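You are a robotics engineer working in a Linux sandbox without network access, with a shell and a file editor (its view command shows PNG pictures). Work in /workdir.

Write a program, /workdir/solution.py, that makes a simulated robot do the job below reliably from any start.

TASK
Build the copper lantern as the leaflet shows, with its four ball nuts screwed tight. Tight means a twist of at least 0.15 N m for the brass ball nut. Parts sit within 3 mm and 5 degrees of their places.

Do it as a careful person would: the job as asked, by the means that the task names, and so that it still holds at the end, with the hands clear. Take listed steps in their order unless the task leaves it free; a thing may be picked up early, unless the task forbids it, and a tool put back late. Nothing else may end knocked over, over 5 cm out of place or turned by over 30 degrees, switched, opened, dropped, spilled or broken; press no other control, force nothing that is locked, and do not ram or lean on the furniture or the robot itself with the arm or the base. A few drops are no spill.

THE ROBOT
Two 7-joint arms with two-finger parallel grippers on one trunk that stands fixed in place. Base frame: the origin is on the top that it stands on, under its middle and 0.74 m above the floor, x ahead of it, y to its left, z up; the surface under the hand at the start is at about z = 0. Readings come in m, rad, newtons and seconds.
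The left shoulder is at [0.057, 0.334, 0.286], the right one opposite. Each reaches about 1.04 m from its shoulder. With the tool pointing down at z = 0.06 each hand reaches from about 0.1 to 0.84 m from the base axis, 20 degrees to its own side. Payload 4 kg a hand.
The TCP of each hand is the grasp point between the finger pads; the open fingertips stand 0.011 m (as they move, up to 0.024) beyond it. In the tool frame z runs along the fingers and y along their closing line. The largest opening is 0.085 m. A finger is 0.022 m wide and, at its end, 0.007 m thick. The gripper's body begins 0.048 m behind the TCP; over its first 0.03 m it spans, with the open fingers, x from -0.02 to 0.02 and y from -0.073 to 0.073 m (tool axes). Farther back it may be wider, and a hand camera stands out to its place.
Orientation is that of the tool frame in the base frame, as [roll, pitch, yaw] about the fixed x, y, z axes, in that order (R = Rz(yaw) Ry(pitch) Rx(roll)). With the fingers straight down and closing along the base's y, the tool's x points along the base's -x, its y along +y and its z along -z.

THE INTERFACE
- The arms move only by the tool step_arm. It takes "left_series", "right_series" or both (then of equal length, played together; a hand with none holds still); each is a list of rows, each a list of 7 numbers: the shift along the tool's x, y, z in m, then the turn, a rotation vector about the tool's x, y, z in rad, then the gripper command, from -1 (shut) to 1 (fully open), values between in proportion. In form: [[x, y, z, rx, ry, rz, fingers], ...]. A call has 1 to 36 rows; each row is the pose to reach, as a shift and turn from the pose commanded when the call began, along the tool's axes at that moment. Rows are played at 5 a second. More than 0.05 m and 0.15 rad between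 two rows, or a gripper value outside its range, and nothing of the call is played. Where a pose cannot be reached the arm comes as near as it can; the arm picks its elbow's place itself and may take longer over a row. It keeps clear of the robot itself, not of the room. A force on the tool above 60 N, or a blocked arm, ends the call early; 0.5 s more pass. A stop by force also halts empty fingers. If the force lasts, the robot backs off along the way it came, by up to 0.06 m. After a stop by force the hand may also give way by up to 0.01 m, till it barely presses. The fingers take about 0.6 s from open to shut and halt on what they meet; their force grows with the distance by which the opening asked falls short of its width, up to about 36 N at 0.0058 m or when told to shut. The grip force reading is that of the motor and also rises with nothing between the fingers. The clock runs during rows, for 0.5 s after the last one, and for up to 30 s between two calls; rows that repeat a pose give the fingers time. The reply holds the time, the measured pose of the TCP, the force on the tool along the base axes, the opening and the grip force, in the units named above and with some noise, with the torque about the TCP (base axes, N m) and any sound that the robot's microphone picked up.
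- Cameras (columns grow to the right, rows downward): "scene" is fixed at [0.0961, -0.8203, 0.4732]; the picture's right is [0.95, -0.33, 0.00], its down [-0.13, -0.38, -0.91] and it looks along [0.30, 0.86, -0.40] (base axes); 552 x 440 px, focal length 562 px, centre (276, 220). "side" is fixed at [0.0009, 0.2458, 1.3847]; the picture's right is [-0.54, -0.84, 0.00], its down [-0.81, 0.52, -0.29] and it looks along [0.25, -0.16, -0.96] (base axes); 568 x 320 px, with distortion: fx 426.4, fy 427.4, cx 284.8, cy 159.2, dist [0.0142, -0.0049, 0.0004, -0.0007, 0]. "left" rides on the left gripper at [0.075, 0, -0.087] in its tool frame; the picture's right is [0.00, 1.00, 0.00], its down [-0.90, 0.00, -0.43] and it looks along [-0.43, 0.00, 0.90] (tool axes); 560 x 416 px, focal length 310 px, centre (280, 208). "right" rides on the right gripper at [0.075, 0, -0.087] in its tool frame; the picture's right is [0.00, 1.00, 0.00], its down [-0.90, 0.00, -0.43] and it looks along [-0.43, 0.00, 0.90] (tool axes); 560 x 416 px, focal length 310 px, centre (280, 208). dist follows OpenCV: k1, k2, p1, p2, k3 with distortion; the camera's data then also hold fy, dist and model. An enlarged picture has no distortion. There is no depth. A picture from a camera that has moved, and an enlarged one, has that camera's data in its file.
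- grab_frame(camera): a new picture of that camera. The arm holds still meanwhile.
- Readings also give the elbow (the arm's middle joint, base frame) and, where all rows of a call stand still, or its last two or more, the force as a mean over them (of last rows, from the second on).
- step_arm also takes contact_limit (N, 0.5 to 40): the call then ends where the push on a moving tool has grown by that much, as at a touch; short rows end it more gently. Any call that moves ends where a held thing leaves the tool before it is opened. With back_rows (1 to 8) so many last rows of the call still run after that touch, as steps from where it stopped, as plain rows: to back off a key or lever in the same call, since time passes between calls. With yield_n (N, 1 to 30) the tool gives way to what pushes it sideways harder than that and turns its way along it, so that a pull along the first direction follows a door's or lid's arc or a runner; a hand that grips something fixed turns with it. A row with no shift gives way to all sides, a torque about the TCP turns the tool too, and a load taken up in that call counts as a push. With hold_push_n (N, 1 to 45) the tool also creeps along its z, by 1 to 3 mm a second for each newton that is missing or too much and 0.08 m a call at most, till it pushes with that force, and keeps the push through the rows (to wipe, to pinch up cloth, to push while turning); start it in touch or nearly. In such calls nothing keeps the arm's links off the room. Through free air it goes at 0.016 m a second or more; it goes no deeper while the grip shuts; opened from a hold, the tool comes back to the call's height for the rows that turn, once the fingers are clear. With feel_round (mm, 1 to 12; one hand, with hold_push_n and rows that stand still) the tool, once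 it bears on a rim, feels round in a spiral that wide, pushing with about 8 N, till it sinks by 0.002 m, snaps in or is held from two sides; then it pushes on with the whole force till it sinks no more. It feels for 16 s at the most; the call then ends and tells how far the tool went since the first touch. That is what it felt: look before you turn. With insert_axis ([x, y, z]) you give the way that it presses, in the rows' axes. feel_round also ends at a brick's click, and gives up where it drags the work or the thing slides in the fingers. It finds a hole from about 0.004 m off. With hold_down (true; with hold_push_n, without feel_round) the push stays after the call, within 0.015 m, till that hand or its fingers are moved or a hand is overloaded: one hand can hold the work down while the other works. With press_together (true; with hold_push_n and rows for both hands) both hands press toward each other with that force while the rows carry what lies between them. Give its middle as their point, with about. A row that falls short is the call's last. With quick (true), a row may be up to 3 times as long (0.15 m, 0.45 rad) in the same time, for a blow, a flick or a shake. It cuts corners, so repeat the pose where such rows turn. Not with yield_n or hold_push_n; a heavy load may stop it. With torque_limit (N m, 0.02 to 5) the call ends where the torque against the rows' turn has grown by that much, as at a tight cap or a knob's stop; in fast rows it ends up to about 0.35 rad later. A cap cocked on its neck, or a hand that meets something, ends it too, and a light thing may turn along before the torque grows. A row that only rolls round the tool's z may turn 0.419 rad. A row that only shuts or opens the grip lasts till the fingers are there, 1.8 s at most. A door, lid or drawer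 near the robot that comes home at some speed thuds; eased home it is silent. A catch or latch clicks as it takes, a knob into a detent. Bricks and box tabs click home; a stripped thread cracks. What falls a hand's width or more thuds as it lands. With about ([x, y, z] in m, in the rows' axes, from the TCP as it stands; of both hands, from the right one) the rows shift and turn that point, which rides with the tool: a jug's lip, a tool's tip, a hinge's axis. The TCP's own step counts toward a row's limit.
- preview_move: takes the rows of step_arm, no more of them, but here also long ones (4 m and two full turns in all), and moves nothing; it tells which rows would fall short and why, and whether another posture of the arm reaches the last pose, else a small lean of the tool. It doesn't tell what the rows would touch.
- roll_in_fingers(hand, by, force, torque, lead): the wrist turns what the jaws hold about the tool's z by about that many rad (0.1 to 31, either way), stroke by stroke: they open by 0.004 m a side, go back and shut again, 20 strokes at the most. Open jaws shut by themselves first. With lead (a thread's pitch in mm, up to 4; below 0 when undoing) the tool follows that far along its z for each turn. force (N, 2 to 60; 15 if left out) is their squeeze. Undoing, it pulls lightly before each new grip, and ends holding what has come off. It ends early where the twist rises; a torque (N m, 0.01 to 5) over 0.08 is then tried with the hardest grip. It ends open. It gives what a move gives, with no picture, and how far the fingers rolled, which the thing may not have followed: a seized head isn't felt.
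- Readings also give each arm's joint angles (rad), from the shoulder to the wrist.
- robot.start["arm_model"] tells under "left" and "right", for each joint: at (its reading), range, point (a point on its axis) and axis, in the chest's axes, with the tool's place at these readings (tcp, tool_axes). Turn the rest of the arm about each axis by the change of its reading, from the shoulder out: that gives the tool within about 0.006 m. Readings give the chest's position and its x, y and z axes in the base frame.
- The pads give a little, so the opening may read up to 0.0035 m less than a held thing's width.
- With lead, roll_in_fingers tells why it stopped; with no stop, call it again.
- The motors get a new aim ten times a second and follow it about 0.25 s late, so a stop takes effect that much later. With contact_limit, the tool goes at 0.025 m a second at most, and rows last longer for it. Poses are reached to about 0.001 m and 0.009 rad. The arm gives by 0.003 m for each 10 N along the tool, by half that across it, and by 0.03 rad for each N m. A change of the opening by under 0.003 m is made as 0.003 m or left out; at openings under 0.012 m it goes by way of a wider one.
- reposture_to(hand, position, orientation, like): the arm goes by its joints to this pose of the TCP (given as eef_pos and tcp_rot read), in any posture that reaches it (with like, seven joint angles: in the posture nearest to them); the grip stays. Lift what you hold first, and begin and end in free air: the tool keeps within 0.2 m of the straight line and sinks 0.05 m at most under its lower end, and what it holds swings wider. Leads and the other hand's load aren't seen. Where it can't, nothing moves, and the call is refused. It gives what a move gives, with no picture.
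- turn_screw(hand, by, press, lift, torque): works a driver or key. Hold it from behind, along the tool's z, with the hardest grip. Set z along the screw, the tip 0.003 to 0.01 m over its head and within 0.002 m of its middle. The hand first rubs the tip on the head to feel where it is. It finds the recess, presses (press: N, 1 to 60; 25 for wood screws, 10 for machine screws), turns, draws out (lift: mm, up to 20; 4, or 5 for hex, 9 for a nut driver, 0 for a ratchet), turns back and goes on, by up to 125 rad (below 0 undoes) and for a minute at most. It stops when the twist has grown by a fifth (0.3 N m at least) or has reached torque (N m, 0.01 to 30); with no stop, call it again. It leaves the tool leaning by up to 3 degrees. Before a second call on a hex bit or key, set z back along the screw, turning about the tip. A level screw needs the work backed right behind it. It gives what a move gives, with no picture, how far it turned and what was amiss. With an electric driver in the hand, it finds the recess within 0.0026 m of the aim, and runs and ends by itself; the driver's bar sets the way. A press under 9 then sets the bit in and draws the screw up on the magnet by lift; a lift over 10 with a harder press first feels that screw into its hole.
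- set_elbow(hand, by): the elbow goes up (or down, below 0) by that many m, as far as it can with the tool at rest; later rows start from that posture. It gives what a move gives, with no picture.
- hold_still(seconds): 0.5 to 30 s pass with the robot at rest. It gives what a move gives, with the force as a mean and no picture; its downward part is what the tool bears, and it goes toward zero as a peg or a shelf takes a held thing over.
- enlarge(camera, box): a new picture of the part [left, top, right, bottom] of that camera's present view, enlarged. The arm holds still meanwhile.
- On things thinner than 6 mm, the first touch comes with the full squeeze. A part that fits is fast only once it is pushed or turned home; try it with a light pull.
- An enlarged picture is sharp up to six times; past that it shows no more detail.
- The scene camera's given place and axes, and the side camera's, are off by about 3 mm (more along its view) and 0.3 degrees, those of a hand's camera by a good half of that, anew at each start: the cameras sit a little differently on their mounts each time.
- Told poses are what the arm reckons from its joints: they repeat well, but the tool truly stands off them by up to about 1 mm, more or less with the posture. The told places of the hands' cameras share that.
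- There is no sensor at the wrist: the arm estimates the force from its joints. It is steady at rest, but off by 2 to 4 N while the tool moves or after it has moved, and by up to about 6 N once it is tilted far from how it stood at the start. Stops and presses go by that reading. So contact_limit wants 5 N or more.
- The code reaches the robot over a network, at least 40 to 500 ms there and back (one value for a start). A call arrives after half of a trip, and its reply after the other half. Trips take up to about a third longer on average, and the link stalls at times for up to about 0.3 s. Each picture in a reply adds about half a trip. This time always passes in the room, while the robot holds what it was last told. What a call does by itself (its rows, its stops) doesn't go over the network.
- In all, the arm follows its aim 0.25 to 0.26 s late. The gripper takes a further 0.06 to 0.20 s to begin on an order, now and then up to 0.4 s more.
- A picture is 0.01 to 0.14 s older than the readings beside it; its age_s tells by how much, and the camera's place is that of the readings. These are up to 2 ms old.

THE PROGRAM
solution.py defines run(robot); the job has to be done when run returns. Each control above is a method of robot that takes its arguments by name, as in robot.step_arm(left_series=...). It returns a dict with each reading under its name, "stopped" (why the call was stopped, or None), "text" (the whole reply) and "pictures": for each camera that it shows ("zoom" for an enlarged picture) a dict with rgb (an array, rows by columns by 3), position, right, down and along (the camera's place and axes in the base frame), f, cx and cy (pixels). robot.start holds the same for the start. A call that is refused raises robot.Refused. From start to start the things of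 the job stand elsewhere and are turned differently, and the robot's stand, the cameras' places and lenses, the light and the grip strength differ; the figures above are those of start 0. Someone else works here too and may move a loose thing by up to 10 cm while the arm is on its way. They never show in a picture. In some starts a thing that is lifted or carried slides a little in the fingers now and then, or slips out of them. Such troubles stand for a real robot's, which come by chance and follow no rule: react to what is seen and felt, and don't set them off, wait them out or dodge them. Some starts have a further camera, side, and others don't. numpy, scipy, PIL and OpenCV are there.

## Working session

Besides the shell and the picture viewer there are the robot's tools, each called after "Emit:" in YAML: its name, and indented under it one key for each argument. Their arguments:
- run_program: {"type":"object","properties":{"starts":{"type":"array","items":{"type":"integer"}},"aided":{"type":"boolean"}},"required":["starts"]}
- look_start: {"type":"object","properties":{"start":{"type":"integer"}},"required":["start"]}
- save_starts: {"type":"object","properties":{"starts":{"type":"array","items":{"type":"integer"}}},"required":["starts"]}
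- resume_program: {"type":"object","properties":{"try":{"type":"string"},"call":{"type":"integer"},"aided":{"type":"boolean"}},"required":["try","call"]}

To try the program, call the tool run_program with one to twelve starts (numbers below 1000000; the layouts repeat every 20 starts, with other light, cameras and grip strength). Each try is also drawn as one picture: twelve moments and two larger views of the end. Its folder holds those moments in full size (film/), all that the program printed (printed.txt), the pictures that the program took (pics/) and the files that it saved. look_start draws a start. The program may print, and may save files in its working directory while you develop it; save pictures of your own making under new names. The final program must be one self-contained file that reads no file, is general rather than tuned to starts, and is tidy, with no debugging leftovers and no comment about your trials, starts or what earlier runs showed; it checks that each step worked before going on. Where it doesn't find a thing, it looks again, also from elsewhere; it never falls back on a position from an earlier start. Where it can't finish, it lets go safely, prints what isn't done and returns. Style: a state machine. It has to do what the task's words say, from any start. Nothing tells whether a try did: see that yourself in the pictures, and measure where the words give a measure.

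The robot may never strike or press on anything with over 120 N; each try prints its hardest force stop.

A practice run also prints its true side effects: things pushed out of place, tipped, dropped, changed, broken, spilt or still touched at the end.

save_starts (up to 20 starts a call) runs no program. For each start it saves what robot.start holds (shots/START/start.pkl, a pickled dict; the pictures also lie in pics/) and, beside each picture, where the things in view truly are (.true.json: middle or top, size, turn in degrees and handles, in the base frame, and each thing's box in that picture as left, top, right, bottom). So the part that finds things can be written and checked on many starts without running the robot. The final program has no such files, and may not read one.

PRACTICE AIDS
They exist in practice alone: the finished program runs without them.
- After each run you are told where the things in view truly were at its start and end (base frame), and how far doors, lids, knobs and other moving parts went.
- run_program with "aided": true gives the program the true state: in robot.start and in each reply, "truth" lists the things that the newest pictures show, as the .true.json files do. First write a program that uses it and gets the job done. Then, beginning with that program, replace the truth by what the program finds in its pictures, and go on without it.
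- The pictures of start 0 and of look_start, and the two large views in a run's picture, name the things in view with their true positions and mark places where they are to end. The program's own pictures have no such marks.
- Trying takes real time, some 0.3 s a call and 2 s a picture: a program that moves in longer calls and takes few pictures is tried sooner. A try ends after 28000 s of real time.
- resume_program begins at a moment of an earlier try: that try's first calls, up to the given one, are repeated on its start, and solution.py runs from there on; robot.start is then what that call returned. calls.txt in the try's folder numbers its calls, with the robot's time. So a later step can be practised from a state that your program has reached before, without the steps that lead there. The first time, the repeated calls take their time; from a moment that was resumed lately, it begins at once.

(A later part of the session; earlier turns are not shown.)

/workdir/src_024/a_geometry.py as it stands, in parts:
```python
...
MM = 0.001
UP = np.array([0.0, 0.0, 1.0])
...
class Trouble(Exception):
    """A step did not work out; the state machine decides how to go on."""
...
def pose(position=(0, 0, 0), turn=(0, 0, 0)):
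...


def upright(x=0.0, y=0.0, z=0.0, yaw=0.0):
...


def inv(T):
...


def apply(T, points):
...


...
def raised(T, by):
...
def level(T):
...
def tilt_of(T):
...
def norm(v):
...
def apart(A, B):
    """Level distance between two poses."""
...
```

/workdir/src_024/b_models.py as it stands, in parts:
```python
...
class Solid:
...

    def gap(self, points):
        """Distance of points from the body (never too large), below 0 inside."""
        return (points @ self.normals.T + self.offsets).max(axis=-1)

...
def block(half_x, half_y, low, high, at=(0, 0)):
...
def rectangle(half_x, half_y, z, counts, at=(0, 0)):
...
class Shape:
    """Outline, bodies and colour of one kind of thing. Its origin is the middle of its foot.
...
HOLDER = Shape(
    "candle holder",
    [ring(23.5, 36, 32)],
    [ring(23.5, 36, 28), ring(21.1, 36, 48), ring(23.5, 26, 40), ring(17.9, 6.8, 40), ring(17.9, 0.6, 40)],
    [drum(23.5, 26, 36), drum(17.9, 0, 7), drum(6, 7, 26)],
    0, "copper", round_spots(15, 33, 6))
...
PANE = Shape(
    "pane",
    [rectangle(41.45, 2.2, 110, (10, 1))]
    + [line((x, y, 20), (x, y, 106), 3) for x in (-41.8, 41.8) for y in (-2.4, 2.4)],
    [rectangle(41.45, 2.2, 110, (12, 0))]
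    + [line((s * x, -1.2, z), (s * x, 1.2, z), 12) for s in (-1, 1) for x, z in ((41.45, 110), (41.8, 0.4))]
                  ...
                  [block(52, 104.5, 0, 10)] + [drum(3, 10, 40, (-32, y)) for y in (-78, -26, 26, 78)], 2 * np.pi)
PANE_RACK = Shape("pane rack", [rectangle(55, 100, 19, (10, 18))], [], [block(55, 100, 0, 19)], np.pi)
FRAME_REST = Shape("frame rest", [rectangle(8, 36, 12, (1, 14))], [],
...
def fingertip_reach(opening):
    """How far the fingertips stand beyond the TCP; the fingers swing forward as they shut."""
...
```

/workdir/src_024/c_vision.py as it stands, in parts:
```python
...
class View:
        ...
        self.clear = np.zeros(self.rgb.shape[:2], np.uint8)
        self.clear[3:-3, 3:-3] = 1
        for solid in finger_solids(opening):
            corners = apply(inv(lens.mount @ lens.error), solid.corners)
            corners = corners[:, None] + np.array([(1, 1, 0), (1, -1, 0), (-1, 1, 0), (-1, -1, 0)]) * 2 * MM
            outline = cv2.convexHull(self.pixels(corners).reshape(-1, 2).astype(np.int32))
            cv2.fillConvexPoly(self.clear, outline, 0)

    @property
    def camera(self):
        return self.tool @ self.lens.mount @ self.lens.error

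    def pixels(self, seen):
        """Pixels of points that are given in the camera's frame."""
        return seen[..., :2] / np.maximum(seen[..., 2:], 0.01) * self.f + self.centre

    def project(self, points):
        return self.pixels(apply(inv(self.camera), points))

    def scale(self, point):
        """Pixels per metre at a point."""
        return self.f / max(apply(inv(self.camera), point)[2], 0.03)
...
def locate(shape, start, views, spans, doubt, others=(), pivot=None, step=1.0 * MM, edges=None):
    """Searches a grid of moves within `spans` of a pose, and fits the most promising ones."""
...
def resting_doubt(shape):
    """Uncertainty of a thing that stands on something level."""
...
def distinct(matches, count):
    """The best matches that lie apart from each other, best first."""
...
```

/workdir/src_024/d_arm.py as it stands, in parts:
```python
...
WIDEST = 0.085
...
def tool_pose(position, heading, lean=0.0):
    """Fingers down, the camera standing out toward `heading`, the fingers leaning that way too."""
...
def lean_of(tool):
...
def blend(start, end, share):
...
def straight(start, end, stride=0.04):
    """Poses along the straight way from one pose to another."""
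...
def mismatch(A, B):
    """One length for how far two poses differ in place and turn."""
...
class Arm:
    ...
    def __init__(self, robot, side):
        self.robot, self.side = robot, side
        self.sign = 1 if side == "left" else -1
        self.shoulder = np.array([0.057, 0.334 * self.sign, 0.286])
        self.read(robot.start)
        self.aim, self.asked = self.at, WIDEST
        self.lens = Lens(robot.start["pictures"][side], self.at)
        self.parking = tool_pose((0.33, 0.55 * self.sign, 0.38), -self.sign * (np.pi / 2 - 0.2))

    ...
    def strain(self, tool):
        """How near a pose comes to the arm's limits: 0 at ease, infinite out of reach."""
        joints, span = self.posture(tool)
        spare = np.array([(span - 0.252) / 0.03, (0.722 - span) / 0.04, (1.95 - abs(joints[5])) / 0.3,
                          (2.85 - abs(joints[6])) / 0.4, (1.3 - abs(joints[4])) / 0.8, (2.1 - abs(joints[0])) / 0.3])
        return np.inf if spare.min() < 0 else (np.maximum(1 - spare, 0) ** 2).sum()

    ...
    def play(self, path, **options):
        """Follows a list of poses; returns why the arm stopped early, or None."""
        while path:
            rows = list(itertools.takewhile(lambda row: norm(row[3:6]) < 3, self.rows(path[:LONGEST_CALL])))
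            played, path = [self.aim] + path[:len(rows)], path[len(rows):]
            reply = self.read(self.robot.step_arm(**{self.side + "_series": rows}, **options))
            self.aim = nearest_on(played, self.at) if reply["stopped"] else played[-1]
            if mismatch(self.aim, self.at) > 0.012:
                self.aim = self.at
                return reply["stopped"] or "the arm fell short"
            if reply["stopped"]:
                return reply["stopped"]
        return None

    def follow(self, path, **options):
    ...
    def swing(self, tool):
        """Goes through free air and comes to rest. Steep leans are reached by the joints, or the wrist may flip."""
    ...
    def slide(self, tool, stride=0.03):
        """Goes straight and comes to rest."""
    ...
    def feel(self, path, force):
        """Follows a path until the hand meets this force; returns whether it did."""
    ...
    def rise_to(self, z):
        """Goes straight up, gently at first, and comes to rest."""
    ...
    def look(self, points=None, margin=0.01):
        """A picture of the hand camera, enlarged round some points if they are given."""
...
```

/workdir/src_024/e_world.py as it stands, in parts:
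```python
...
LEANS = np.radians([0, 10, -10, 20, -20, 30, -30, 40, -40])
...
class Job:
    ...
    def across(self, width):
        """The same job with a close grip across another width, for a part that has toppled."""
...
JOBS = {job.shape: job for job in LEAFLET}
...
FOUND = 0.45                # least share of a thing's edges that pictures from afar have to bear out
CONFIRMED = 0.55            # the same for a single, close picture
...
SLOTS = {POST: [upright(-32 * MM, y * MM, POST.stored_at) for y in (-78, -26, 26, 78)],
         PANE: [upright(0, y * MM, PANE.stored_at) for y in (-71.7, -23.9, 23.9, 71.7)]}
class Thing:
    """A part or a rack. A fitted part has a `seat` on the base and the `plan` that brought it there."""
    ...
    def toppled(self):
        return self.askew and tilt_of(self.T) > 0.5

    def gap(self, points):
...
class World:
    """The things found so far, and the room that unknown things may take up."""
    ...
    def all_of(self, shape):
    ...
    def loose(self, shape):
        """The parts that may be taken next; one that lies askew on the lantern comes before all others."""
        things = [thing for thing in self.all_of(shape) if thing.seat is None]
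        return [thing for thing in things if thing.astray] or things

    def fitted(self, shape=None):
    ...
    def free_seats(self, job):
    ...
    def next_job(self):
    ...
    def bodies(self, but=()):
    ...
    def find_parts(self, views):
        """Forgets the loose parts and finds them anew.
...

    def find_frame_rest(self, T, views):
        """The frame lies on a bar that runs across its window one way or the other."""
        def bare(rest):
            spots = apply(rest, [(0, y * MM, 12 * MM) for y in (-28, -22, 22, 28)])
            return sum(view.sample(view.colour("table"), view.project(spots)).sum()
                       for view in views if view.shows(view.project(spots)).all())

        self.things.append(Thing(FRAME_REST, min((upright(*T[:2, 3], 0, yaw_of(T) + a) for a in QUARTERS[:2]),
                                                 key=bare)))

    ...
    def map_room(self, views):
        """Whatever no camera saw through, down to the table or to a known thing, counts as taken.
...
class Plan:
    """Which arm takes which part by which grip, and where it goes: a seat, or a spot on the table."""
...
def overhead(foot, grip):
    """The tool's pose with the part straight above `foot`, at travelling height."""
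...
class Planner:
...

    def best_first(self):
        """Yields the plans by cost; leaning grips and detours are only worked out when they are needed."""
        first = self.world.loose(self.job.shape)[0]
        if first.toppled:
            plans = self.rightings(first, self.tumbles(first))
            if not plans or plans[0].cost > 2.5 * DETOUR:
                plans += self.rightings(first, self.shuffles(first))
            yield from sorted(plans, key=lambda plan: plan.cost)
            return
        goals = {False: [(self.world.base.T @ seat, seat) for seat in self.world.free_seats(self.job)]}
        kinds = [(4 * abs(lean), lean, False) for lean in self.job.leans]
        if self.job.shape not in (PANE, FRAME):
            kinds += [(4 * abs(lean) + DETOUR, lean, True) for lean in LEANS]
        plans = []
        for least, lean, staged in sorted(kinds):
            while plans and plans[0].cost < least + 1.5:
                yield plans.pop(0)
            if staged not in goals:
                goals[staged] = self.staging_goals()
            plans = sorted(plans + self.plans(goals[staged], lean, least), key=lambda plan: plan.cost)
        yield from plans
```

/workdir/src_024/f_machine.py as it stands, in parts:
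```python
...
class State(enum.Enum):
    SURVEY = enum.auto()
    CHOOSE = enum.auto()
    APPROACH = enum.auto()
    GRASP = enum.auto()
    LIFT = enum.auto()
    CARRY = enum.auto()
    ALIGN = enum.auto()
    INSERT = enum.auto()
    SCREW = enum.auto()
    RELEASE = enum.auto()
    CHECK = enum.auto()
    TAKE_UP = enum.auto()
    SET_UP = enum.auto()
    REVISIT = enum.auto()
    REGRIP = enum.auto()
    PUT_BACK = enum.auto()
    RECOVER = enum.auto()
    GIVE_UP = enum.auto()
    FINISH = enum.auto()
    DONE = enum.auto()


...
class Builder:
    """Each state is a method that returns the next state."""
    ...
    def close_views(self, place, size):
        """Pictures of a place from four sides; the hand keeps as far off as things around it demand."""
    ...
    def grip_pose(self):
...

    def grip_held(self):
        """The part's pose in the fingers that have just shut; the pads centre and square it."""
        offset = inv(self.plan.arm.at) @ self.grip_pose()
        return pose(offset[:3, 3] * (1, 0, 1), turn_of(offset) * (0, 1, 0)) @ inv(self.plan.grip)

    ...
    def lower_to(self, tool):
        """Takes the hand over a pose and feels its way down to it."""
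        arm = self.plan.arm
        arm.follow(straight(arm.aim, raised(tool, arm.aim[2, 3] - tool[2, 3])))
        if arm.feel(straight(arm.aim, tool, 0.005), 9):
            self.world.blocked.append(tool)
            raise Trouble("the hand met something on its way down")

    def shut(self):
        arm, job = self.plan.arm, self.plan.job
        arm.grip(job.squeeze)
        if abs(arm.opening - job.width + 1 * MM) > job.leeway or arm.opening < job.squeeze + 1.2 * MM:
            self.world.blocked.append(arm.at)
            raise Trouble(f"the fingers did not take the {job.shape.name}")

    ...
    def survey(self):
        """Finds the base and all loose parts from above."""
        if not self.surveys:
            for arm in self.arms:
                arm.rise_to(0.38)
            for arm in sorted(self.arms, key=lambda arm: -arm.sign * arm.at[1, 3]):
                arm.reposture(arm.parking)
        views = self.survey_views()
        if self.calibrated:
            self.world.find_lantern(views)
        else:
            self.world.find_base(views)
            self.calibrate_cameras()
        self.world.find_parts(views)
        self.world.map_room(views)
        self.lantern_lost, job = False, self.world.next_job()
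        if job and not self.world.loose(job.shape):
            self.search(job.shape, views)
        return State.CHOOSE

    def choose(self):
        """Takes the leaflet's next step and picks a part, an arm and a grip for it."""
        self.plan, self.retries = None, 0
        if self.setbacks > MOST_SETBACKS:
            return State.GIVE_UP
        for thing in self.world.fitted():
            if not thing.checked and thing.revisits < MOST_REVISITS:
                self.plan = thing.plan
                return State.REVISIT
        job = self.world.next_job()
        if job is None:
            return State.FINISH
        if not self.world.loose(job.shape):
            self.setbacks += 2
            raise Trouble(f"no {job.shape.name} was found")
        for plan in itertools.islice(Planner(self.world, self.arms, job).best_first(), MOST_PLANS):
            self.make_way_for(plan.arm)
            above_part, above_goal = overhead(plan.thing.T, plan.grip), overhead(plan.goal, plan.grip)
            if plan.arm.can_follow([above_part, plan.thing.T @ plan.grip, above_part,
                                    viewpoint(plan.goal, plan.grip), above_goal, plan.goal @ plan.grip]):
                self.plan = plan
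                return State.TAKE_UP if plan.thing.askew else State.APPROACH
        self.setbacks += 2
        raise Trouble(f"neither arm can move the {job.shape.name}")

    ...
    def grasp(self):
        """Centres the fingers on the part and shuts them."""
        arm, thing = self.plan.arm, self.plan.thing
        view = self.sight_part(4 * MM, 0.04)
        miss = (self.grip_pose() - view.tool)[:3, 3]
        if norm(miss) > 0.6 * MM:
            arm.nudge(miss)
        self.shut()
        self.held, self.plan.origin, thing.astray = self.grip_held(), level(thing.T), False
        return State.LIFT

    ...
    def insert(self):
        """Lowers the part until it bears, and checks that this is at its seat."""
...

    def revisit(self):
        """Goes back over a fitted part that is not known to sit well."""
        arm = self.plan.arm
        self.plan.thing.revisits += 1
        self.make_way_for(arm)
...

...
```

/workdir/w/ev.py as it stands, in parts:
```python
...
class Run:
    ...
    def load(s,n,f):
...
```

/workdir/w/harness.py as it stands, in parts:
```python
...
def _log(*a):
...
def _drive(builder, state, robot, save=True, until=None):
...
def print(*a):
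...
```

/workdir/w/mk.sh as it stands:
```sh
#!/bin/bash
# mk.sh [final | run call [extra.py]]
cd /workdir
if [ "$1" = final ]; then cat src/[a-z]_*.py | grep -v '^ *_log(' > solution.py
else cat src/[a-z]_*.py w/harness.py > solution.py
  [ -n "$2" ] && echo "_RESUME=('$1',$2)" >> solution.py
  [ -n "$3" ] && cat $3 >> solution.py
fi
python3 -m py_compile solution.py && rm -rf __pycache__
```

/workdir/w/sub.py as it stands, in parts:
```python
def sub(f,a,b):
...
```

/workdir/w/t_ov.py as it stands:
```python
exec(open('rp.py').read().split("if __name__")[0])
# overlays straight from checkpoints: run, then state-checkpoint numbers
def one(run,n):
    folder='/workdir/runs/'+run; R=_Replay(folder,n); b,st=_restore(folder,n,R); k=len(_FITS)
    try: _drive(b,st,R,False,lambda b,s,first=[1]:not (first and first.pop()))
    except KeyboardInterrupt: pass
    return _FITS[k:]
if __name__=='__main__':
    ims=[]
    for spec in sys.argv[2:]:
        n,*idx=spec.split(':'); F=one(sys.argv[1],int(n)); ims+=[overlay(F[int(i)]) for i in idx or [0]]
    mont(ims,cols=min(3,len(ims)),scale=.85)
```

View /workdir/w/a.png

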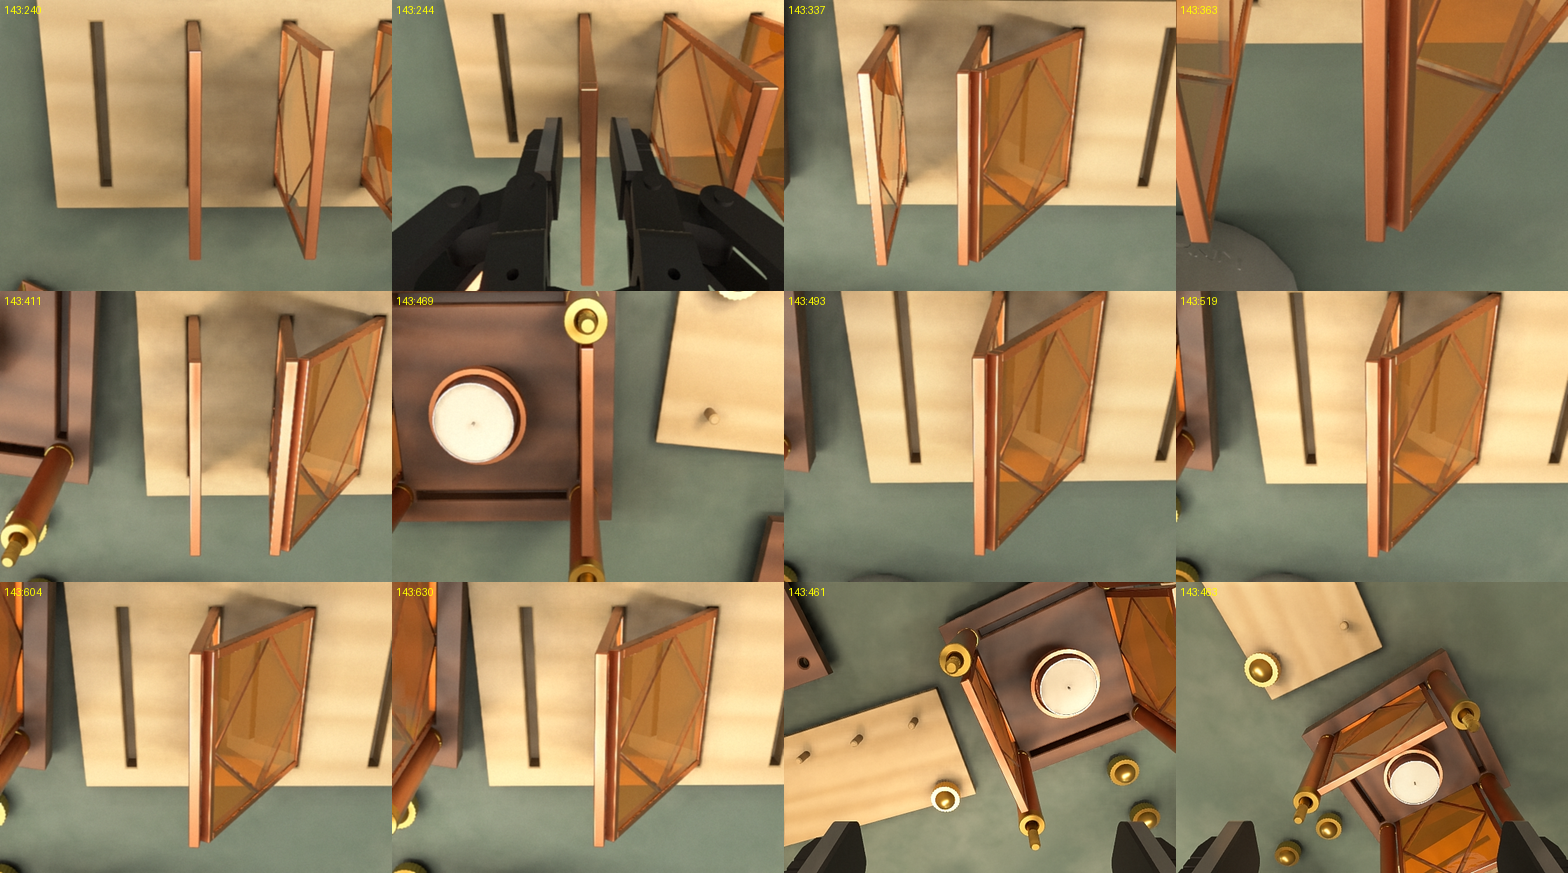

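```bash
cd /workdir; cat > w/cams.py <<'E'
import sys,glob,json,numpy as np
r=sys.argv[1]; d=sorted(glob.glob(f'/workdir/runs/*_start{r}'))[-1]
calls=[int(l.split()[0]) for l in open(d+'/calls.txt') if 'enlarge' in l]
ps=sorted(glob.glob(d+'/pics/*_zoom.json'),key=lambda p:int(p.split('/')[-1].split('_')[0]))
for c,p in zip(calls,ps):
    if str(c) in sys.argv[2:]:
        j=json.load(open(p)); 
        if c==int(sys.argv[2]): print({k:v for k,v in j.items()})
        R,D,A=(np.array(j[k]) for k in('right','down','along')); x=-.9*D-.43*A; z=-.43*D+.9*A
        print(c,np.round(np.array(j['position'])-.075*x+.087*z,3),'z',np.round(z,2),'x',np.round(x,2),j.get('camera',''))
E
python3 w/cams.py 134 $(grep enlarge runs/027_start134/calls.txt | awk '$1>36&&$1<50||$1>69&&$1<84||$1>453&&$1<470{print $1}'); sed -n '43,50p;70,74p;99,104p;123,127p;171,176p;454,458p' runs/027_start134/calls.txt | tr '\n' ';'; grep -i "fell short\|falls short\|would" runs/0{19,2[0-5]}*/log.txt | grep -v ">>" | cut -c1-330 | shuf -n 6 --random-source=solution.py
```

```text
{'position': [0.1259, -0.1426, 0.3033], 'right': [0.3485, 0.9373, -0.005], 'down': [0.8477, -0.3129, 0.4285], 'along': [0.4, -0.1536, -0.9036], 'f': 425.5, 'cx': 286.2, 'cy': 258.1, 'age_s': 0.024}
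38 [ 0.196 -0.169  0.216] z [-0. -0. -1.] x [-0.93  0.35  0.  ] 
40 [ 0.196 -0.169  0.216] z [-0. -0. -1.] x [-0.47 -0.88  0.  ] 
42 [ 0.196 -0.168  0.216] z [-0. -0. -1.] x [ 0.85 -0.53 -0.  ] 
44 [ 0.196 -0.169  0.217] z [ 0. -0. -1.] x [ 0.62  0.78 -0.  ] 
49 [0.421 0.504 0.38 ] z [-0. -0. -1.] x [-0. -1.  0.] 
74 [ 0.014 -0.208  0.21 ] z [-0.01 -0.   -1.  ] x [-0.86  0.5   0.  ] 
78 [ 0.013 -0.21   0.035] z [-0.01 -0.   -1.  ] x [-0.86  0.5   0.  ] 
82 [0.251 0.424 0.381] z [ 0.01  0.   -1.  ] x [-0. -1. -0.] 
458 [-0.021 -0.145  0.21 ] z [ 0.  0. -1.] x [ 0.26 -0.96 -0.  ] 
462 [-0.022 -0.143  0.035] z [ 0.  0. -1.] x [ 0.26 -0.96 -0.  ] 
466 [-0.021 -0.145  0.21 ] z [ 0.  0. -1.] x [ 0.26 -0.96 -0.  ] 
468 [ 0.196 -0.168  0.211] z [ 0. -0. -1.] x [ 0.21 -0.97  0.  ] 
469 [ 0.196 -0.168  0.211] z [ 0. -0. -1.] x [ 0.21 -0.97  0.  ] 
43 123.0 s step_arm;44 123.2 s enlarge;45 159.2 s step_arm;46 160.7 s step_arm;47 167.1 s step_arm;48 168.8 s step_arm;49 169.1 s enlarge;50 172.4 s step_arm;70 228.2 s preview_move;71 236.1 s step_arm;72 237.3 s step_arm;73 239.1 s step_arm;74 239.3 s enlarge;99 295.9 s enlarge;100 329.0 s step_arm;101 336.0 s step_arm;102 342.4 s step_arm;103 344.1 s step_arm;104 344.3 s enlarge;123 399.5 s preview_move;124 406.7 s step_arm;125 413.7 s step_arm;126 414.0 s enlarge;127 417.2 s step_arm;171 564.2 s preview_move;172 571.4 s step_arm;173 577.8 s step_arm;174 579.6 s step_arm;175 579.8 s enlarge;176 583.1 s step_arm;454 1531.1 s preview_move;455 1539.1 s step_arm;456 1540.2 s step_arm;457 1541.9 s step_arm;458 1542.2 s enlarge;runs/023_start91/log.txt:  #241 preview_move: left hand would fall short: row 16, 17, 18, 19, 20, 21 (row 16: joint 6, 7 at its end (1 is at the shoulder); short by 0.033 m and 2.042 rad; another posture of the arm reaches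 the last pose)
runs/022_start80/log.txt:  #150 preview_move: left hand would fall short: row 5, 6, 7, 8, 9, 10, 11, 12, 13, 14, 15, 16, 17, 18, 19, 20, 21, 22, 23, 24 (row 5: joint 6, 7 at its end (1 is at the shoulder); short by 0.004 m and 0.977 rad; another posture of the arm reaches the last pose)
runs/023_start91/log.txt:  #237 preview_move: left hand would fall short: row 14, 15, 16, 17, 18, 19, 20 (row 14: the arm would meet the robot's body; short by 0.067 m and 2.356 rad; another posture of the arm reaches the last pose)
runs/020_start34/log.txt:  #46 preview_move: left hand would fall short: row 4, 5, 6, 7, 8, 9, 10, 11, 12, 13, 14, 15, 16, 17, 18, 19, 20 (row 4: the arm would meet the other arm; short by 0.032 m and 0.803 rad; another posture of the arm reaches the last pose)
runs/023_start92/log.txt:  #218 preview_move: right hand would fall short: row 17, 18, 19, 20, 21, 22, 23, 24 (row 17: joint 6, 7 at its end (1 is at the shoulder); short by 0.064 m and 1.728 rad; another posture of the arm reaches the last pose)
runs/019_start42/log.txt:  #289 preview_move: left hand would fall short: row 4, 5, 6, 7, 8, 9, 10, 11, 12, 13, 14, 15, 16, 17, 18, 19, 20, 21, 22, 23 (row 4: joint 6, 7 at its end (1 is at the shoulder); short by 0.019 m and 1.396 rad; another posture of the arm reaches the last pose)
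```

```bash
cd /workdir; cat > w/pv.py <<'E'
import sys,glob,json,numpy as np,cv2
def picture(r,c):
    d=sorted(glob.glob(f'/workdir/runs/*_start{r}'))[-1]
    calls=[int(l.split()[0]) for l in open(d+'/calls.txt') if 'enlarge' in l]
    p=sorted(glob.glob(d+'/pics/*_zoom.json'),key=lambda p:int(p.split('/')[-1].split('_')[0]))[calls.index(c)]
    j=json.load(open(p)); j['rgb']=cv2.imread(p[:-4]+'png')[...,::-1].copy(); return j
E
python3 - <<'E'
import sys; sys.path.insert(0,'w')
from pv import *
for r,c in ((143,240),(143,604)):
    j=picture(r,c); R,D,A,P=(np.array(j[k]) for k in('right','down','along','position'))
    t=(0.019-P[2])/A[2]; C=P+t*A; ex=R*[1,1,0]; ex/=np.linalg.norm(ex); ey=np.cross([0,0,1],ex)
    u,v=np.meshgrid(np.arange(-130,130,.2),np.arange(130,-40,-.2)); X=C+(u[...,None]*ex+v[...,None]*ey)*1e-3-P
    z=X@A; m=np.dstack([X@R/z*j['f']+j['cx']-.5,X@D/z*j['f']+j['cy']-.5]).astype(np.float32)
    im=cv2.remap(j['rgb'],m,None,cv2.INTER_CUBIC); g=im[...,0].astype(float)
    cv2.imwrite(f'w/r{c}.png',im[...,::-1])
    if c==240:
        dark=(g<110)&(im[...,0]>im[...,1])&(g>20); from scipy import ndimage
        lab,n=ndimage.label(dark)
        for s in ndimage.find_objects(lab):
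            h,w=(s[0].stop-s[0].start)*.2,(s[1].stop-s[1].start)*.2
            if h>40: 
                print(h,w); row=(s[0].start+s[0].stop)//2; print(np.round(g[row,s[1].start-8:s[1].stop+8]).astype(int)); col=(s[1].start+s[1].stop)//2; print(np.round(g[s[0].start-8:s[0].start+10,col]),np.round(g[s[0].stop-10:s[0].stop+8,col]))
E
cat w/sub.py w/ev.py w/x_fast.py
```

```text
98.60000000000001 1.0
[ 88  86  84  83  83  84  84  84  84  86  93 106 132 163 190 209 218 222
 222 221 220]
[] [ 96.  96.  97.  99. 100. 101. 101. 101. 101. 101.  99.  98.  99. 100.
 100.  99.  99.  98.]
86.2 6.4
[202 200 193 185 175 166 148 129 108  93  84  81  81  82  82  82  81  82
  84  85  86  88  89  89  89  90  90  90  90  90  91  91  91  91  91  92
  93 102 116 136 154 168 176 182 188 194 198 200]
[] [ 57.  59.  60.  61.  61.  62.  62.  70.  80. 101. 121. 140. 149. 159.
 163. 169. 173. 178.]
86.4 2.0
[164 164 162 159 159 154 145 137 133 122 111  91  75  66  71  84 107 124
 151 173 195 207 216 217 216 214]
[] [ 68.  68.  68.  70.  73.  75.  81.  88.  98. 105. 113. 116. 123. 130.
 139. 145. 152. 156.]
51.0 60.6
[169 168 166 163 154 143 129 120 108 102  95  92  89  88  86  86  87  87
  88  89  89  88  86  84  86  88  89  88  87  87  88  89  89  89  90  91
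  92  93  92  92  91  90  90  89  88  87  87  87  88  89  90  90  89  87
  88  91  92  93  94  94  94  94  92  91  90  90  91  91  90  89  89  90
  90  89  90  91  90  89  89  88  87  87  87  87  86  86  87  88  89  88
  87  86  87  87  85  85  85  85  86  86  85  85  86  86  86  85  83  83
  85  86  84  83  82  82  83  83  83  82  83  83  82  81  82  82  82  81
  80  79  80  81  82  83  82  82  83  83  83  83  83  83  83  84  85  86
  85  85  84  84  84  85  85  85  85  85  86  87  88  88  86  85  86  87
  87  88  87  86  85  85  85  86  87  87  87  87  87  87  87  87  87  88
  87  87  87  86  85  85  86  86  86  86  85  85  85  86  87  87  86  86
  86  87  87  88  88  87  87  86  86  86  86  86  86  87  88  90  90  89
  88  87  87  87  87  88  88  87  86  88  90  91  91  91  90  88  87  87
  86  85  84  86  87  87  87  88  89  89  88  89  89  89  89  90  92  96
  97  95  90  84  79  77  79  84  90  94 101 106 111 114 116 115 117 120
 121 122 124 126 129 130 130 129 130 131 133 133 133 133 133 133 133 133
 132 130 127 125 123 123 122 121 120 119 118 117 118 120 119 116 110 104
 100 101 102 107 119 133 151 163 173 177 180 180 180]
[127. 128. 127. 126. 125. 125. 125. 126. 125. 124. 123. 122. 122. 123.
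 123. 123. 124. 126.] [117. 117. 117. 117. 116. 116. 115. 115. 115. 115. 114. 114. 114. 115.
 116. 116. 116. 115.]
def sub(f,a,b):
    f='/workdir/src/'+{'a':'a_geometry','b':'b_models','c':'c_vision','d':'d_arm','e':'e_world','f':'f_machine'}[f]+'.py'
    s=open(f).read(); assert s.count(a)==1,(f,a,s.count(a)); open(f,'w').write(s.replace(a,b))
exec(open('t_ov.py').read().split("\nif __name__")[0])
import io,contextlib
NAMES={HOLDER:'holder',TEA_LIGHT:'light',POST:'post',PANE:'pane',FRAME:'frame',NUT:'nut',ROOF:'roof',BASE:'base'}
quiet=lambda:contextlib.redirect_stdout(io.StringIO())
class Run:
    def __init__(s,run):
        s.run=run; s.folder='/workdir/runs/'+run; s.R=_Replay(s.folder,0); _ROBOT[0]=s.R; s.err=None
        s.cks=[(int(os.path.basename(f)[:4]),os.path.basename(f)[5:-4],f) for f in sorted(glob.glob(s.folder+'/ck/*.pkl'),key=lambda f:(os.path.basename(f)[:4],os.path.getmtime(f)))]
        if run[:3]=='012':
            f='/workdir/w/cal_%s.pkl'%run
            if not os.path.exists(f):
                b=Builder(s.R); b.world.find_parts=b.world.map_room=lambda v:None
                with quiet(): b.survey()
                pickle.dump(([a.lens.error for a in b.arms],b.world.base.T),open(f,'wb')); del _FITS[:]
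            s.err,T=pickle.load(open(f,'rb')); old=_load([f for n,st,f in s.cks if st=='CHOOSE'][0],s.R)[0].world.base.T; s.shift=(T-old)[:3,3]
    def load(s,n,f):
        s.R.n=n; _ROBOT[0]=s.R; b,st=_load(f,s.R); del _FITS[:]
        if s.err is not None:
            for a,e in zip(b.arms,s.err): a.lens.error=e
            for t in b.world.things: t.T=shifted(t.T,s.shift)
        return b
    def truth(s,k,shape,near):
        ts=[t for t in s.R.items[k][1].get('truth') or [] if t['name'].endswith(NAMES[shape])]
        return min(ts,key=lambda t:norm(np.array(t['centre'])-near),default=None)
    def holds(s):
        """(call, builder at ALIGN with held from a fresh grasp estimate)"""
        for i,(n,st,f) in enumerate(s.cks):
            if st=='GRASP' and [c[1] for c in s.cks[i+1:i+3]]==['CARRY','ALIGN']:
                b=s.load(n,f)
                if b.plan.thing.T[2,3]>.013: continue
                with quiet():
                    try: b.sight_part(.004,.04)
                    except Trouble: continue
                share=_FITS[0][4].share
                b.plan.arm.read(s.R.items[s.cks[i+1][0]][1]); held=b.grip_held()
                b=s.load(*s.cks[i+2][::2]); b.held=held; yield s.cks[i+2][0],b,share
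    def reading(s,k):
        return next(s.R.items[j][1] for j in range(k,-1,-1) if 'left_tcp_rot' in s.R.items[j][1])
LAYOUTS=['012_start%d'%s for s in range(8)]+['013_start%d'%s for s in range(8,20)]
def surveyed(run):
    """builder after calibration + the survey views"""
    R=_Replay('/workdir/runs/'+run,0); _ROBOT[0]=R; b=Builder(R); V=[]
    b.world.find_parts=V.extend; b.world.map_room=lambda v:None
    with quiet(): b.survey()
    del b.world.find_parts,b.world.map_room,_FITS[:]
    seen={}
    for k in sorted(R.items)[:45]:
        for t in R.items[k][1].get('truth') or []: seen[t['name'],tuple(np.round(t['centre'],2))]=t
    return b,V,list(seen.values())
# practice only: nuts are merely started on their threads, which makes a try three times quicker
THREAD = 0.2 * MM; THREAD_TURN = 1.0
for _s in JOBS[NUT].seats: _s[2, 3] = 142.3 * MM
_roll = Arm.roll
Arm.roll = lambda self, by, torque: (_roll(self, 1.0, torque)[0] + 1, True)
```

```bash
cd /workdir/w; cat > e.py <<'E'
from sub import sub
# arms remember what they fell short of
sub('d','''        self.aim, self.asked = self.at, WIDEST
        self.lens''','''        self.aim, self.asked = self.at, WIDEST
        self.missed = []            # poses that it has fallen short of
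        self.lens''')
sub('d','''        return np.inf if spare.min() < 0 else (np.maximum(1 - spare, 0) ** 2).sum()''',
'''        misses = sum(2 + 4 * (mismatch(tool, T) < 0.07) for T in self.missed if apart(tool, T) < 0.04)
        return np.inf if spare.min() < 0 else (np.maximum(1 - spare, 0) ** 2).sum() + misses''')
sub('d','''                self.aim = self.at
                return reply["stopped"] or "the arm fell short"''','''                self.aim = self.at
                self.missed.append((played + path)[-1])
                return reply["stopped"] or "the arm fell short"''')
# the rack's slots
sub('b','''PANE_RACK = Shape("pane rack", [rectangle(55, 100, 19, (10, 18))], [], [block(55, 100, 0, 19)], np.pi)''',
'''PANE_RACK = Shape("pane rack", [rectangle(55, 100, 19, (10, 18))], [], [block(55, 100, 0, 19)], np.pi)''')
sub('e','''        return self.askew and tilt_of(self.T) > 0.5
''','''        return self.askew and tilt_of(self.T) > 0.5 and self.shape is not PANE
''')
sub('e','''        """The parts that may be taken next; one that lies askew on the lantern comes before all others."""
        things = [thing for thing in self.all_of(shape) if thing.seat is None]
        return [thing for thing in things if thing.astray] or things
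''','''        """The parts that may be taken next; one that lies badly on the lantern or leans comes before all others."""
        things = [thing for thing in self.all_of(shape) if thing.seat is None]
        leaning = sorted((thing for thing in things if thing.askew), key=lambda thing: -tilt_of(thing.T))
        return [thing for thing in things if thing.astray] or leaning[:1] or things
''')
sub('e','''    def find_frame_rest(self, T, views):''','''    def find_racked_panes(self, rack, views):
        """Finds the loose panes anew in close views of their rack: in its slots or, after a fall, leaning on it."""
        stale = [thing for thing in self.all_of(PANE) if thing.seat is None and not thing.astray]
        match = locate(PANE_RACK, level(rack.T), views, (15 * MM, 15 * MM, 0, 0, 0, 0.15), resting_doubt(PANE_RACK),
                       self.bodies(but=stale + [rack]), step=2.5 * MM)
        if match.share < FOUND:
            return
        rack.T, self.things = match.T, [thing for thing in self.things if thing not in stale]
        slots, doubt = [rack.T @ slot for slot in SLOTS[PANE]], [4 * MM, 0.02, 4 * MM, 0.3, 0.02, 0.05]
        for leans, spans in (([0], (0, 0, 0, 0.17, 0, 0)), ([-0.45, 0.45], (3 * MM, 24 * MM, 0, 0.22, 0, 0.04))):
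            starts = [slot @ pose(UP * 12 * MM * bool(lean), (lean, 0, 0)) for slot in slots for lean in leans
                      if all(apart(slot, pane.T) > 0.02 for pane in self.all_of(PANE))]
            matches = [locate(PANE, T, views, spans, doubt, self.bodies(), step=2 * MM) for T in starts]
            _log('  panes', [('%.2f/%d' % (m.share, m.count), (inv(rack.T) @ m.T)[:3, 3] * 1e3, round(tilt_of(m.T), 2)) for m in matches])
            for match in distinct(matches, len(slots) - len(self.all_of(PANE))):
                if match.share > CONFIRMED and all(apart(match.T, pane.T) > 0.01 for pane in self.all_of(PANE)):
                    self.things.append(Thing(PANE, match.T))
                    self.things[-1].askew = tilt_of(match.T) > 0.07

    def find_frame_rest(self, T, views):''')
sub('e','''    def best_first(self):''','''    def proppings(self, pane):
        """The plans for a leaning pane, by cost: it is taken low on a side edge and stood in the nearest slot."""
        job, plans = self.job.across(self.job.width), []
        slots = [rack.T @ slot @ upright(yaw=turn)
                 for rack in self.world.all_of(PANE_RACK) for slot in SLOTS[PANE] for turn in job.turns]
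        goal = min(slots, key=lambda slot: mismatch(slot, pane.T))
        for arm, side, z, heading in itertools.product(self.arms, (1, -1), (30, 40, 50), (0, np.pi)):
            tip = tool_pose((side * 39.5 * MM, 0, z * MM), heading, -side * np.cos(heading) * LEANS.max())
            grip = tip @ pose(-UP * fingertip_reach(job.width))
            cost = self.cost(arm, pane.T, grip, pane, job) + arm.strain(goal @ grip)
            plans += [Plan(cost, arm, pane, grip, goal, None, job)] * (cost < np.inf)
        return sorted(plans, key=lambda plan: plan.cost)

    def best_first(self):''')
sub('e','''        first = self.world.loose(self.job.shape)[0]
        if first.toppled:''','''        first = self.world.loose(self.job.shape)[0]
        if first.leans_on_rack:
            yield from self.proppings(first)
            return
        if first.toppled:''')
sub('e','''    def gap(self, points):
        local = apply(inv(self.T), points)''','''    @property
    def leans_on_rack(self):
        return self.askew and self.shape is PANE and 0 < self.T[2, 3] < 0.03

    def gap(self, points):
        local = apply(inv(self.T), points)''')
sub('f','''    SET_UP = enum.auto()
''','''    SET_UP = enum.auto()
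    PROP_UP = enum.auto()
''')
sub('f','''        self.world.find_parts(views)
        self.world.map_room(views)
        self.lantern_lost, job = False, self.world.next_job()
''','''        self.world.find_parts(views)
        self.world.map_room(views)
        self.lantern_lost, job = False, self.world.next_job()
        for rack in self.world.all_of(PANE_RACK) if self.world.upset and job is JOBS[PANE] else []:
            self.world.find_racked_panes(rack, self.close_views(raised(rack.T, 0.06)[:3, 3], 0.09))
            self.world.map_room(views)
''')
sub('f','''                self.plan = plan
                return State.TAKE_UP if plan.thing.askew else State.APPROACH''','''                self.plan = plan
                if plan.thing.leans_on_rack:
                    return State.PROP_UP
                return State.TAKE_UP if plan.thing.askew else State.APPROACH''')
sub('f','''    def revisit(self):''','''    def prop_up(self):
        """Reaches in from the side for a leaning pane, and turns it upright about its foot."""
        plan, arm, pane = self.plan, self.plan.arm, self.plan.thing
        beside = pane.T @ upright(np.sign(plan.grip[0, 3]) * 18 * MM)
        arm.asked = plan.job.straddle
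        arm.swing(overhead(beside, plan.grip))
        self.lower_to(beside @ plan.grip)
        self.reach(pane.T @ plan.grip)
        self.shut()
        self.held, plan.origin = self.grip_held(pane.T @ plan.grip), plan.goal
        stood = raised(plan.goal, pane.T[2, 3] - plan.goal[2, 3] + 1 * MM)
        arm.feel([blend(pane.T, stood, k / 12) @ plan.grip for k in range(1, 13)], 12)
        return State.INSERT

    def revisit(self):''')
sub('f','''    def grip_held(self):
        """The part's pose in the fingers that have just shut; the pads centre and square it."""
        offset = inv(self.plan.arm.at) @ self.grip_pose()
''','''    def grip_held(self, meant):
        """The part's pose in the fingers that have shut near the meant pose; the pads centre and square it."""
        offset = inv(self.plan.arm.at) @ meant
''')
sub('f','''self.grip_held(), level(thing.T), False''','''self.grip_held(self.grip_pose()), level(thing.T), False''')
sub('f','''        arm.follow(straight(arm.aim, raised(tool, arm.aim[2, 3] - tool[2, 3])))
        if arm.feel(straight(arm.aim, tool, 0.005), 9):
            self.world.blocked.append(tool)
            raise Trouble("the hand met something on its way down")
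''','''        arm.follow(straight(arm.aim, raised(tool, arm.aim[2, 3] - tool[2, 3])))
        self.reach(tool)

    def reach(self, tool):
        """Feels its way straight to a pose."""
        arm = self.plan.arm
        if arm.feel(straight(arm.aim, tool, 0.005), 9):
            self.world.blocked.append(tool)
            self.setbacks += 1
            raise Trouble("the hand met something on its way")
''')
E
python3 e.py; cat > x_pane.py <<'E'
# practice only: a pane is dropped on its rack on purpose; only the panes are fitted
_carry, _ST = Builder.carry, {'done': False}
def _c(self):
    plan, arm, w = self.plan, self.plan.arm, self.world
    if plan.thing.shape is PANE and not _ST['done']:
        _ST['done'] = True; k = _ST['k']; O = plan.origin; rack = w.all_of(PANE_RACK)[0]
        side = np.sign((inv(O) @ rack.T)[1, 3])
        off, tilt, z = [(4.5, .12, 15), (6, .12, 15), (-5, .12, 15), (9, .1, 15), (1.5, .03, 110), (2.5, .03, 110), (3.5, .05, 110), (5, .14, 15)][k % 8]
        foot = O @ pose((0, side * off * MM, z * MM), (-side * tilt, 0, 0))
        arm.slide(raised(foot, .12 if z < 50 else 0) @ inv(self.held)); arm.slide(foot @ inv(self.held), .01)
        arm.grip(.012); arm.follow(straight(arm.aim, arm.aim @ pose((0, 0, -.06)), .005)); arm.rise_to(.24); arm.grip(0); arm.look()
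        raise Trouble('FORCED drop %s' % ((off, tilt, z),))
    return _carry(self)
Builder.carry = _c
_prop = Builder.prop_up
def _p(self):
    p = self.plan; _log('  prop', p.arm.side, 'cost %.1f lean %.0f' % (p.cost, np.degrees(lean_of(p.grip))), p.grip[:3, 3] * 1e3, 'tilt %.2f' % tilt_of(p.thing.T))
    try: return _prop(self)
    finally: p.arm.look()
Builder.prop_up = _p
def _experiment(b, state, rec):
    import os
    s = int(os.getcwd().split('start')[-1].split('_')[0].split('/')[0]) if 'start' in os.getcwd() else int(abs(rec.start['left_eef_pos'][0] * 1e4 + rec.start['right_eef_pos'][1] * 1e6))
    _ST['k'] = s; _ST['done'] = '_RESUME' in globals(); _log('TEST', s, os.getcwd())
    holder = abs(rec.start['left_eef_pos'][0] - _X134[0]) + abs(rec.start['right_eef_pos'][1] - _X134[1]) < 1e-3 if _X134 else s == 134
    job = JOBS[HOLDER if holder else PANE]
    World.next_job = lambda self: job if self.free_seats(job) else None
    def done(b, st):
        if st is State.FINISH or b.surveys > 5: _log('END', len(b.world.fitted()), b.surveys); return True
    _drive(b, state, rec, until=done)
_X134 = None
E
grep -h TEST ../runs/024_start9[6-8]/log.txt; cd ..; w/mk.sh "" "" w/x_pane.py
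```

```text
TEST ball nut /workdir/runs/024_start96
TEST post /workdir/runs/024_start97
TEST ball nut /workdir/runs/024_start98
```

```bash
cd /workdir; ls w runs | head -80; wc -l src/*; cat w/mk.sh; cat w/x_pane.py
```

```text
runs:
002_start1
003_start0
004_start0
005_start0
006_start1
006_start11
006_start14
006_start3
007_start0
008_start0
009_start0
010_start0
011_start0
012_start0
012_start1
012_start2
012_start3
012_start4
012_start5
012_start6
012_start7
013_start10
013_start11
013_start12
013_start13
013_start14
013_start15
013_start16
013_start17
013_start18
013_start19
013_start8
013_start9
014_start0
015_start0
016_start8
016_start9
017_start10
017_start11
017_start12
017_start13
017_start14
017_start15
017_start16
017_start17
017_start18
017_start19
017_start22
017_start23
018_start20
018_start21
018_start24
018_start25
018_start26
018_start27
018_start28
018_start29
018_start30
018_start31
018_start32
018_start33
019_start34
019_start35
019_start36
019_start37
019_start38
019_start39
019_start40
019_start41
019_start42
019_start43
019_start44
019_start45
020_start34
020_start43
020_start46
020_start47
020_start48
020_start49
    98 src/a_geometry.py
   240 src/b_models.py
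   374 src/c_vision.py
   259 src/d_arm.py
   555 src/e_world.py
   560 src/f_machine.py
  2086 total
#!/bin/bash
# mk.sh [final | run call [extra.py]]
cd /workdir
if [ "$1" = final ]; then cat src/[a-z]_*.py | grep -v '^ *_log(' > solution.py
else cat src/[a-z]_*.py w/harness.py > solution.py
  [ -n "$2" ] && echo "_RESUME=('$1',$2)" >> solution.py
  [ -n "$3" ] && cat $3 >> solution.py
fi
python3 -m py_compile solution.py && rm -rf __pycache__
# practice only: a pane is dropped on its rack on purpose; only the panes are fitted
_carry, _ST = Builder.carry, {'done': False}
def _c(self):
    plan, arm, w = self.plan, self.plan.arm, self.world
    if plan.thing.shape is PANE and not _ST['done']:
        _ST['done'] = True; k = _ST['k']; O = plan.origin; rack = w.all_of(PANE_RACK)[0]
        side = np.sign((inv(O) @ rack.T)[1, 3])
        off, tilt, z = [(4.5, .12, 15), (6, .12, 15), (-5, .12, 15), (9, .1, 15), (1.5, .03, 110), (2.5, .03, 110), (3.5, .05, 110), (5, .14, 15)][k % 8]
        foot = O @ pose((0, side * off * MM, z * MM), (-side * tilt, 0, 0))
        arm.slide(raised(foot, .12 if z < 50 else 0) @ inv(self.held)); arm.slide(foot @ inv(self.held), .01)
        arm.grip(.012); arm.follow(straight(arm.aim, arm.aim @ pose((0, 0, -.06)), .005)); arm.rise_to(.24); arm.grip(0); arm.look()
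        raise Trouble('FORCED drop %s' % ((off, tilt, z),))
    return _carry(self)
Builder.carry = _c
_prop = Builder.prop_up
def _p(self):
    p = self.plan; _log('  prop', p.arm.side, 'cost %.1f lean %.0f' % (p.cost, np.degrees(lean_of(p.grip))), p.grip[:3, 3] * 1e3, 'tilt %.2f' % tilt_of(p.thing.T))
    try: return _prop(self)
    finally: p.arm.look()
Builder.prop_up = _p
def _experiment(b, state, rec):
    import os
    s = int(os.getcwd().split('start')[-1].split('_')[0].split('/')[0]) if 'start' in os.getcwd() else int(abs(rec.start['left_eef_pos'][0] * 1e4 + rec.start['right_eef_pos'][1] * 1e6))
    _ST['k'] = s; _ST['done'] = '_RESUME' in globals(); _log('TEST', s, os.getcwd())
    holder = abs(rec.start['left_eef_pos'][0] - _X134[0]) + abs(rec.start['right_eef_pos'][1] - _X134[1]) < 1e-3 if _X134 else s == 134
    job = JOBS[HOLDER if holder else PANE]
    World.next_job = lambda self: job if self.free_seats(job) else None
    def done(b, st):
        if st is State.FINISH or b.surveys > 5: _log('END', len(b.world.fitted()), b.surveys); return True
    _drive(b, state, rec, until=done)
_X134 = None
```

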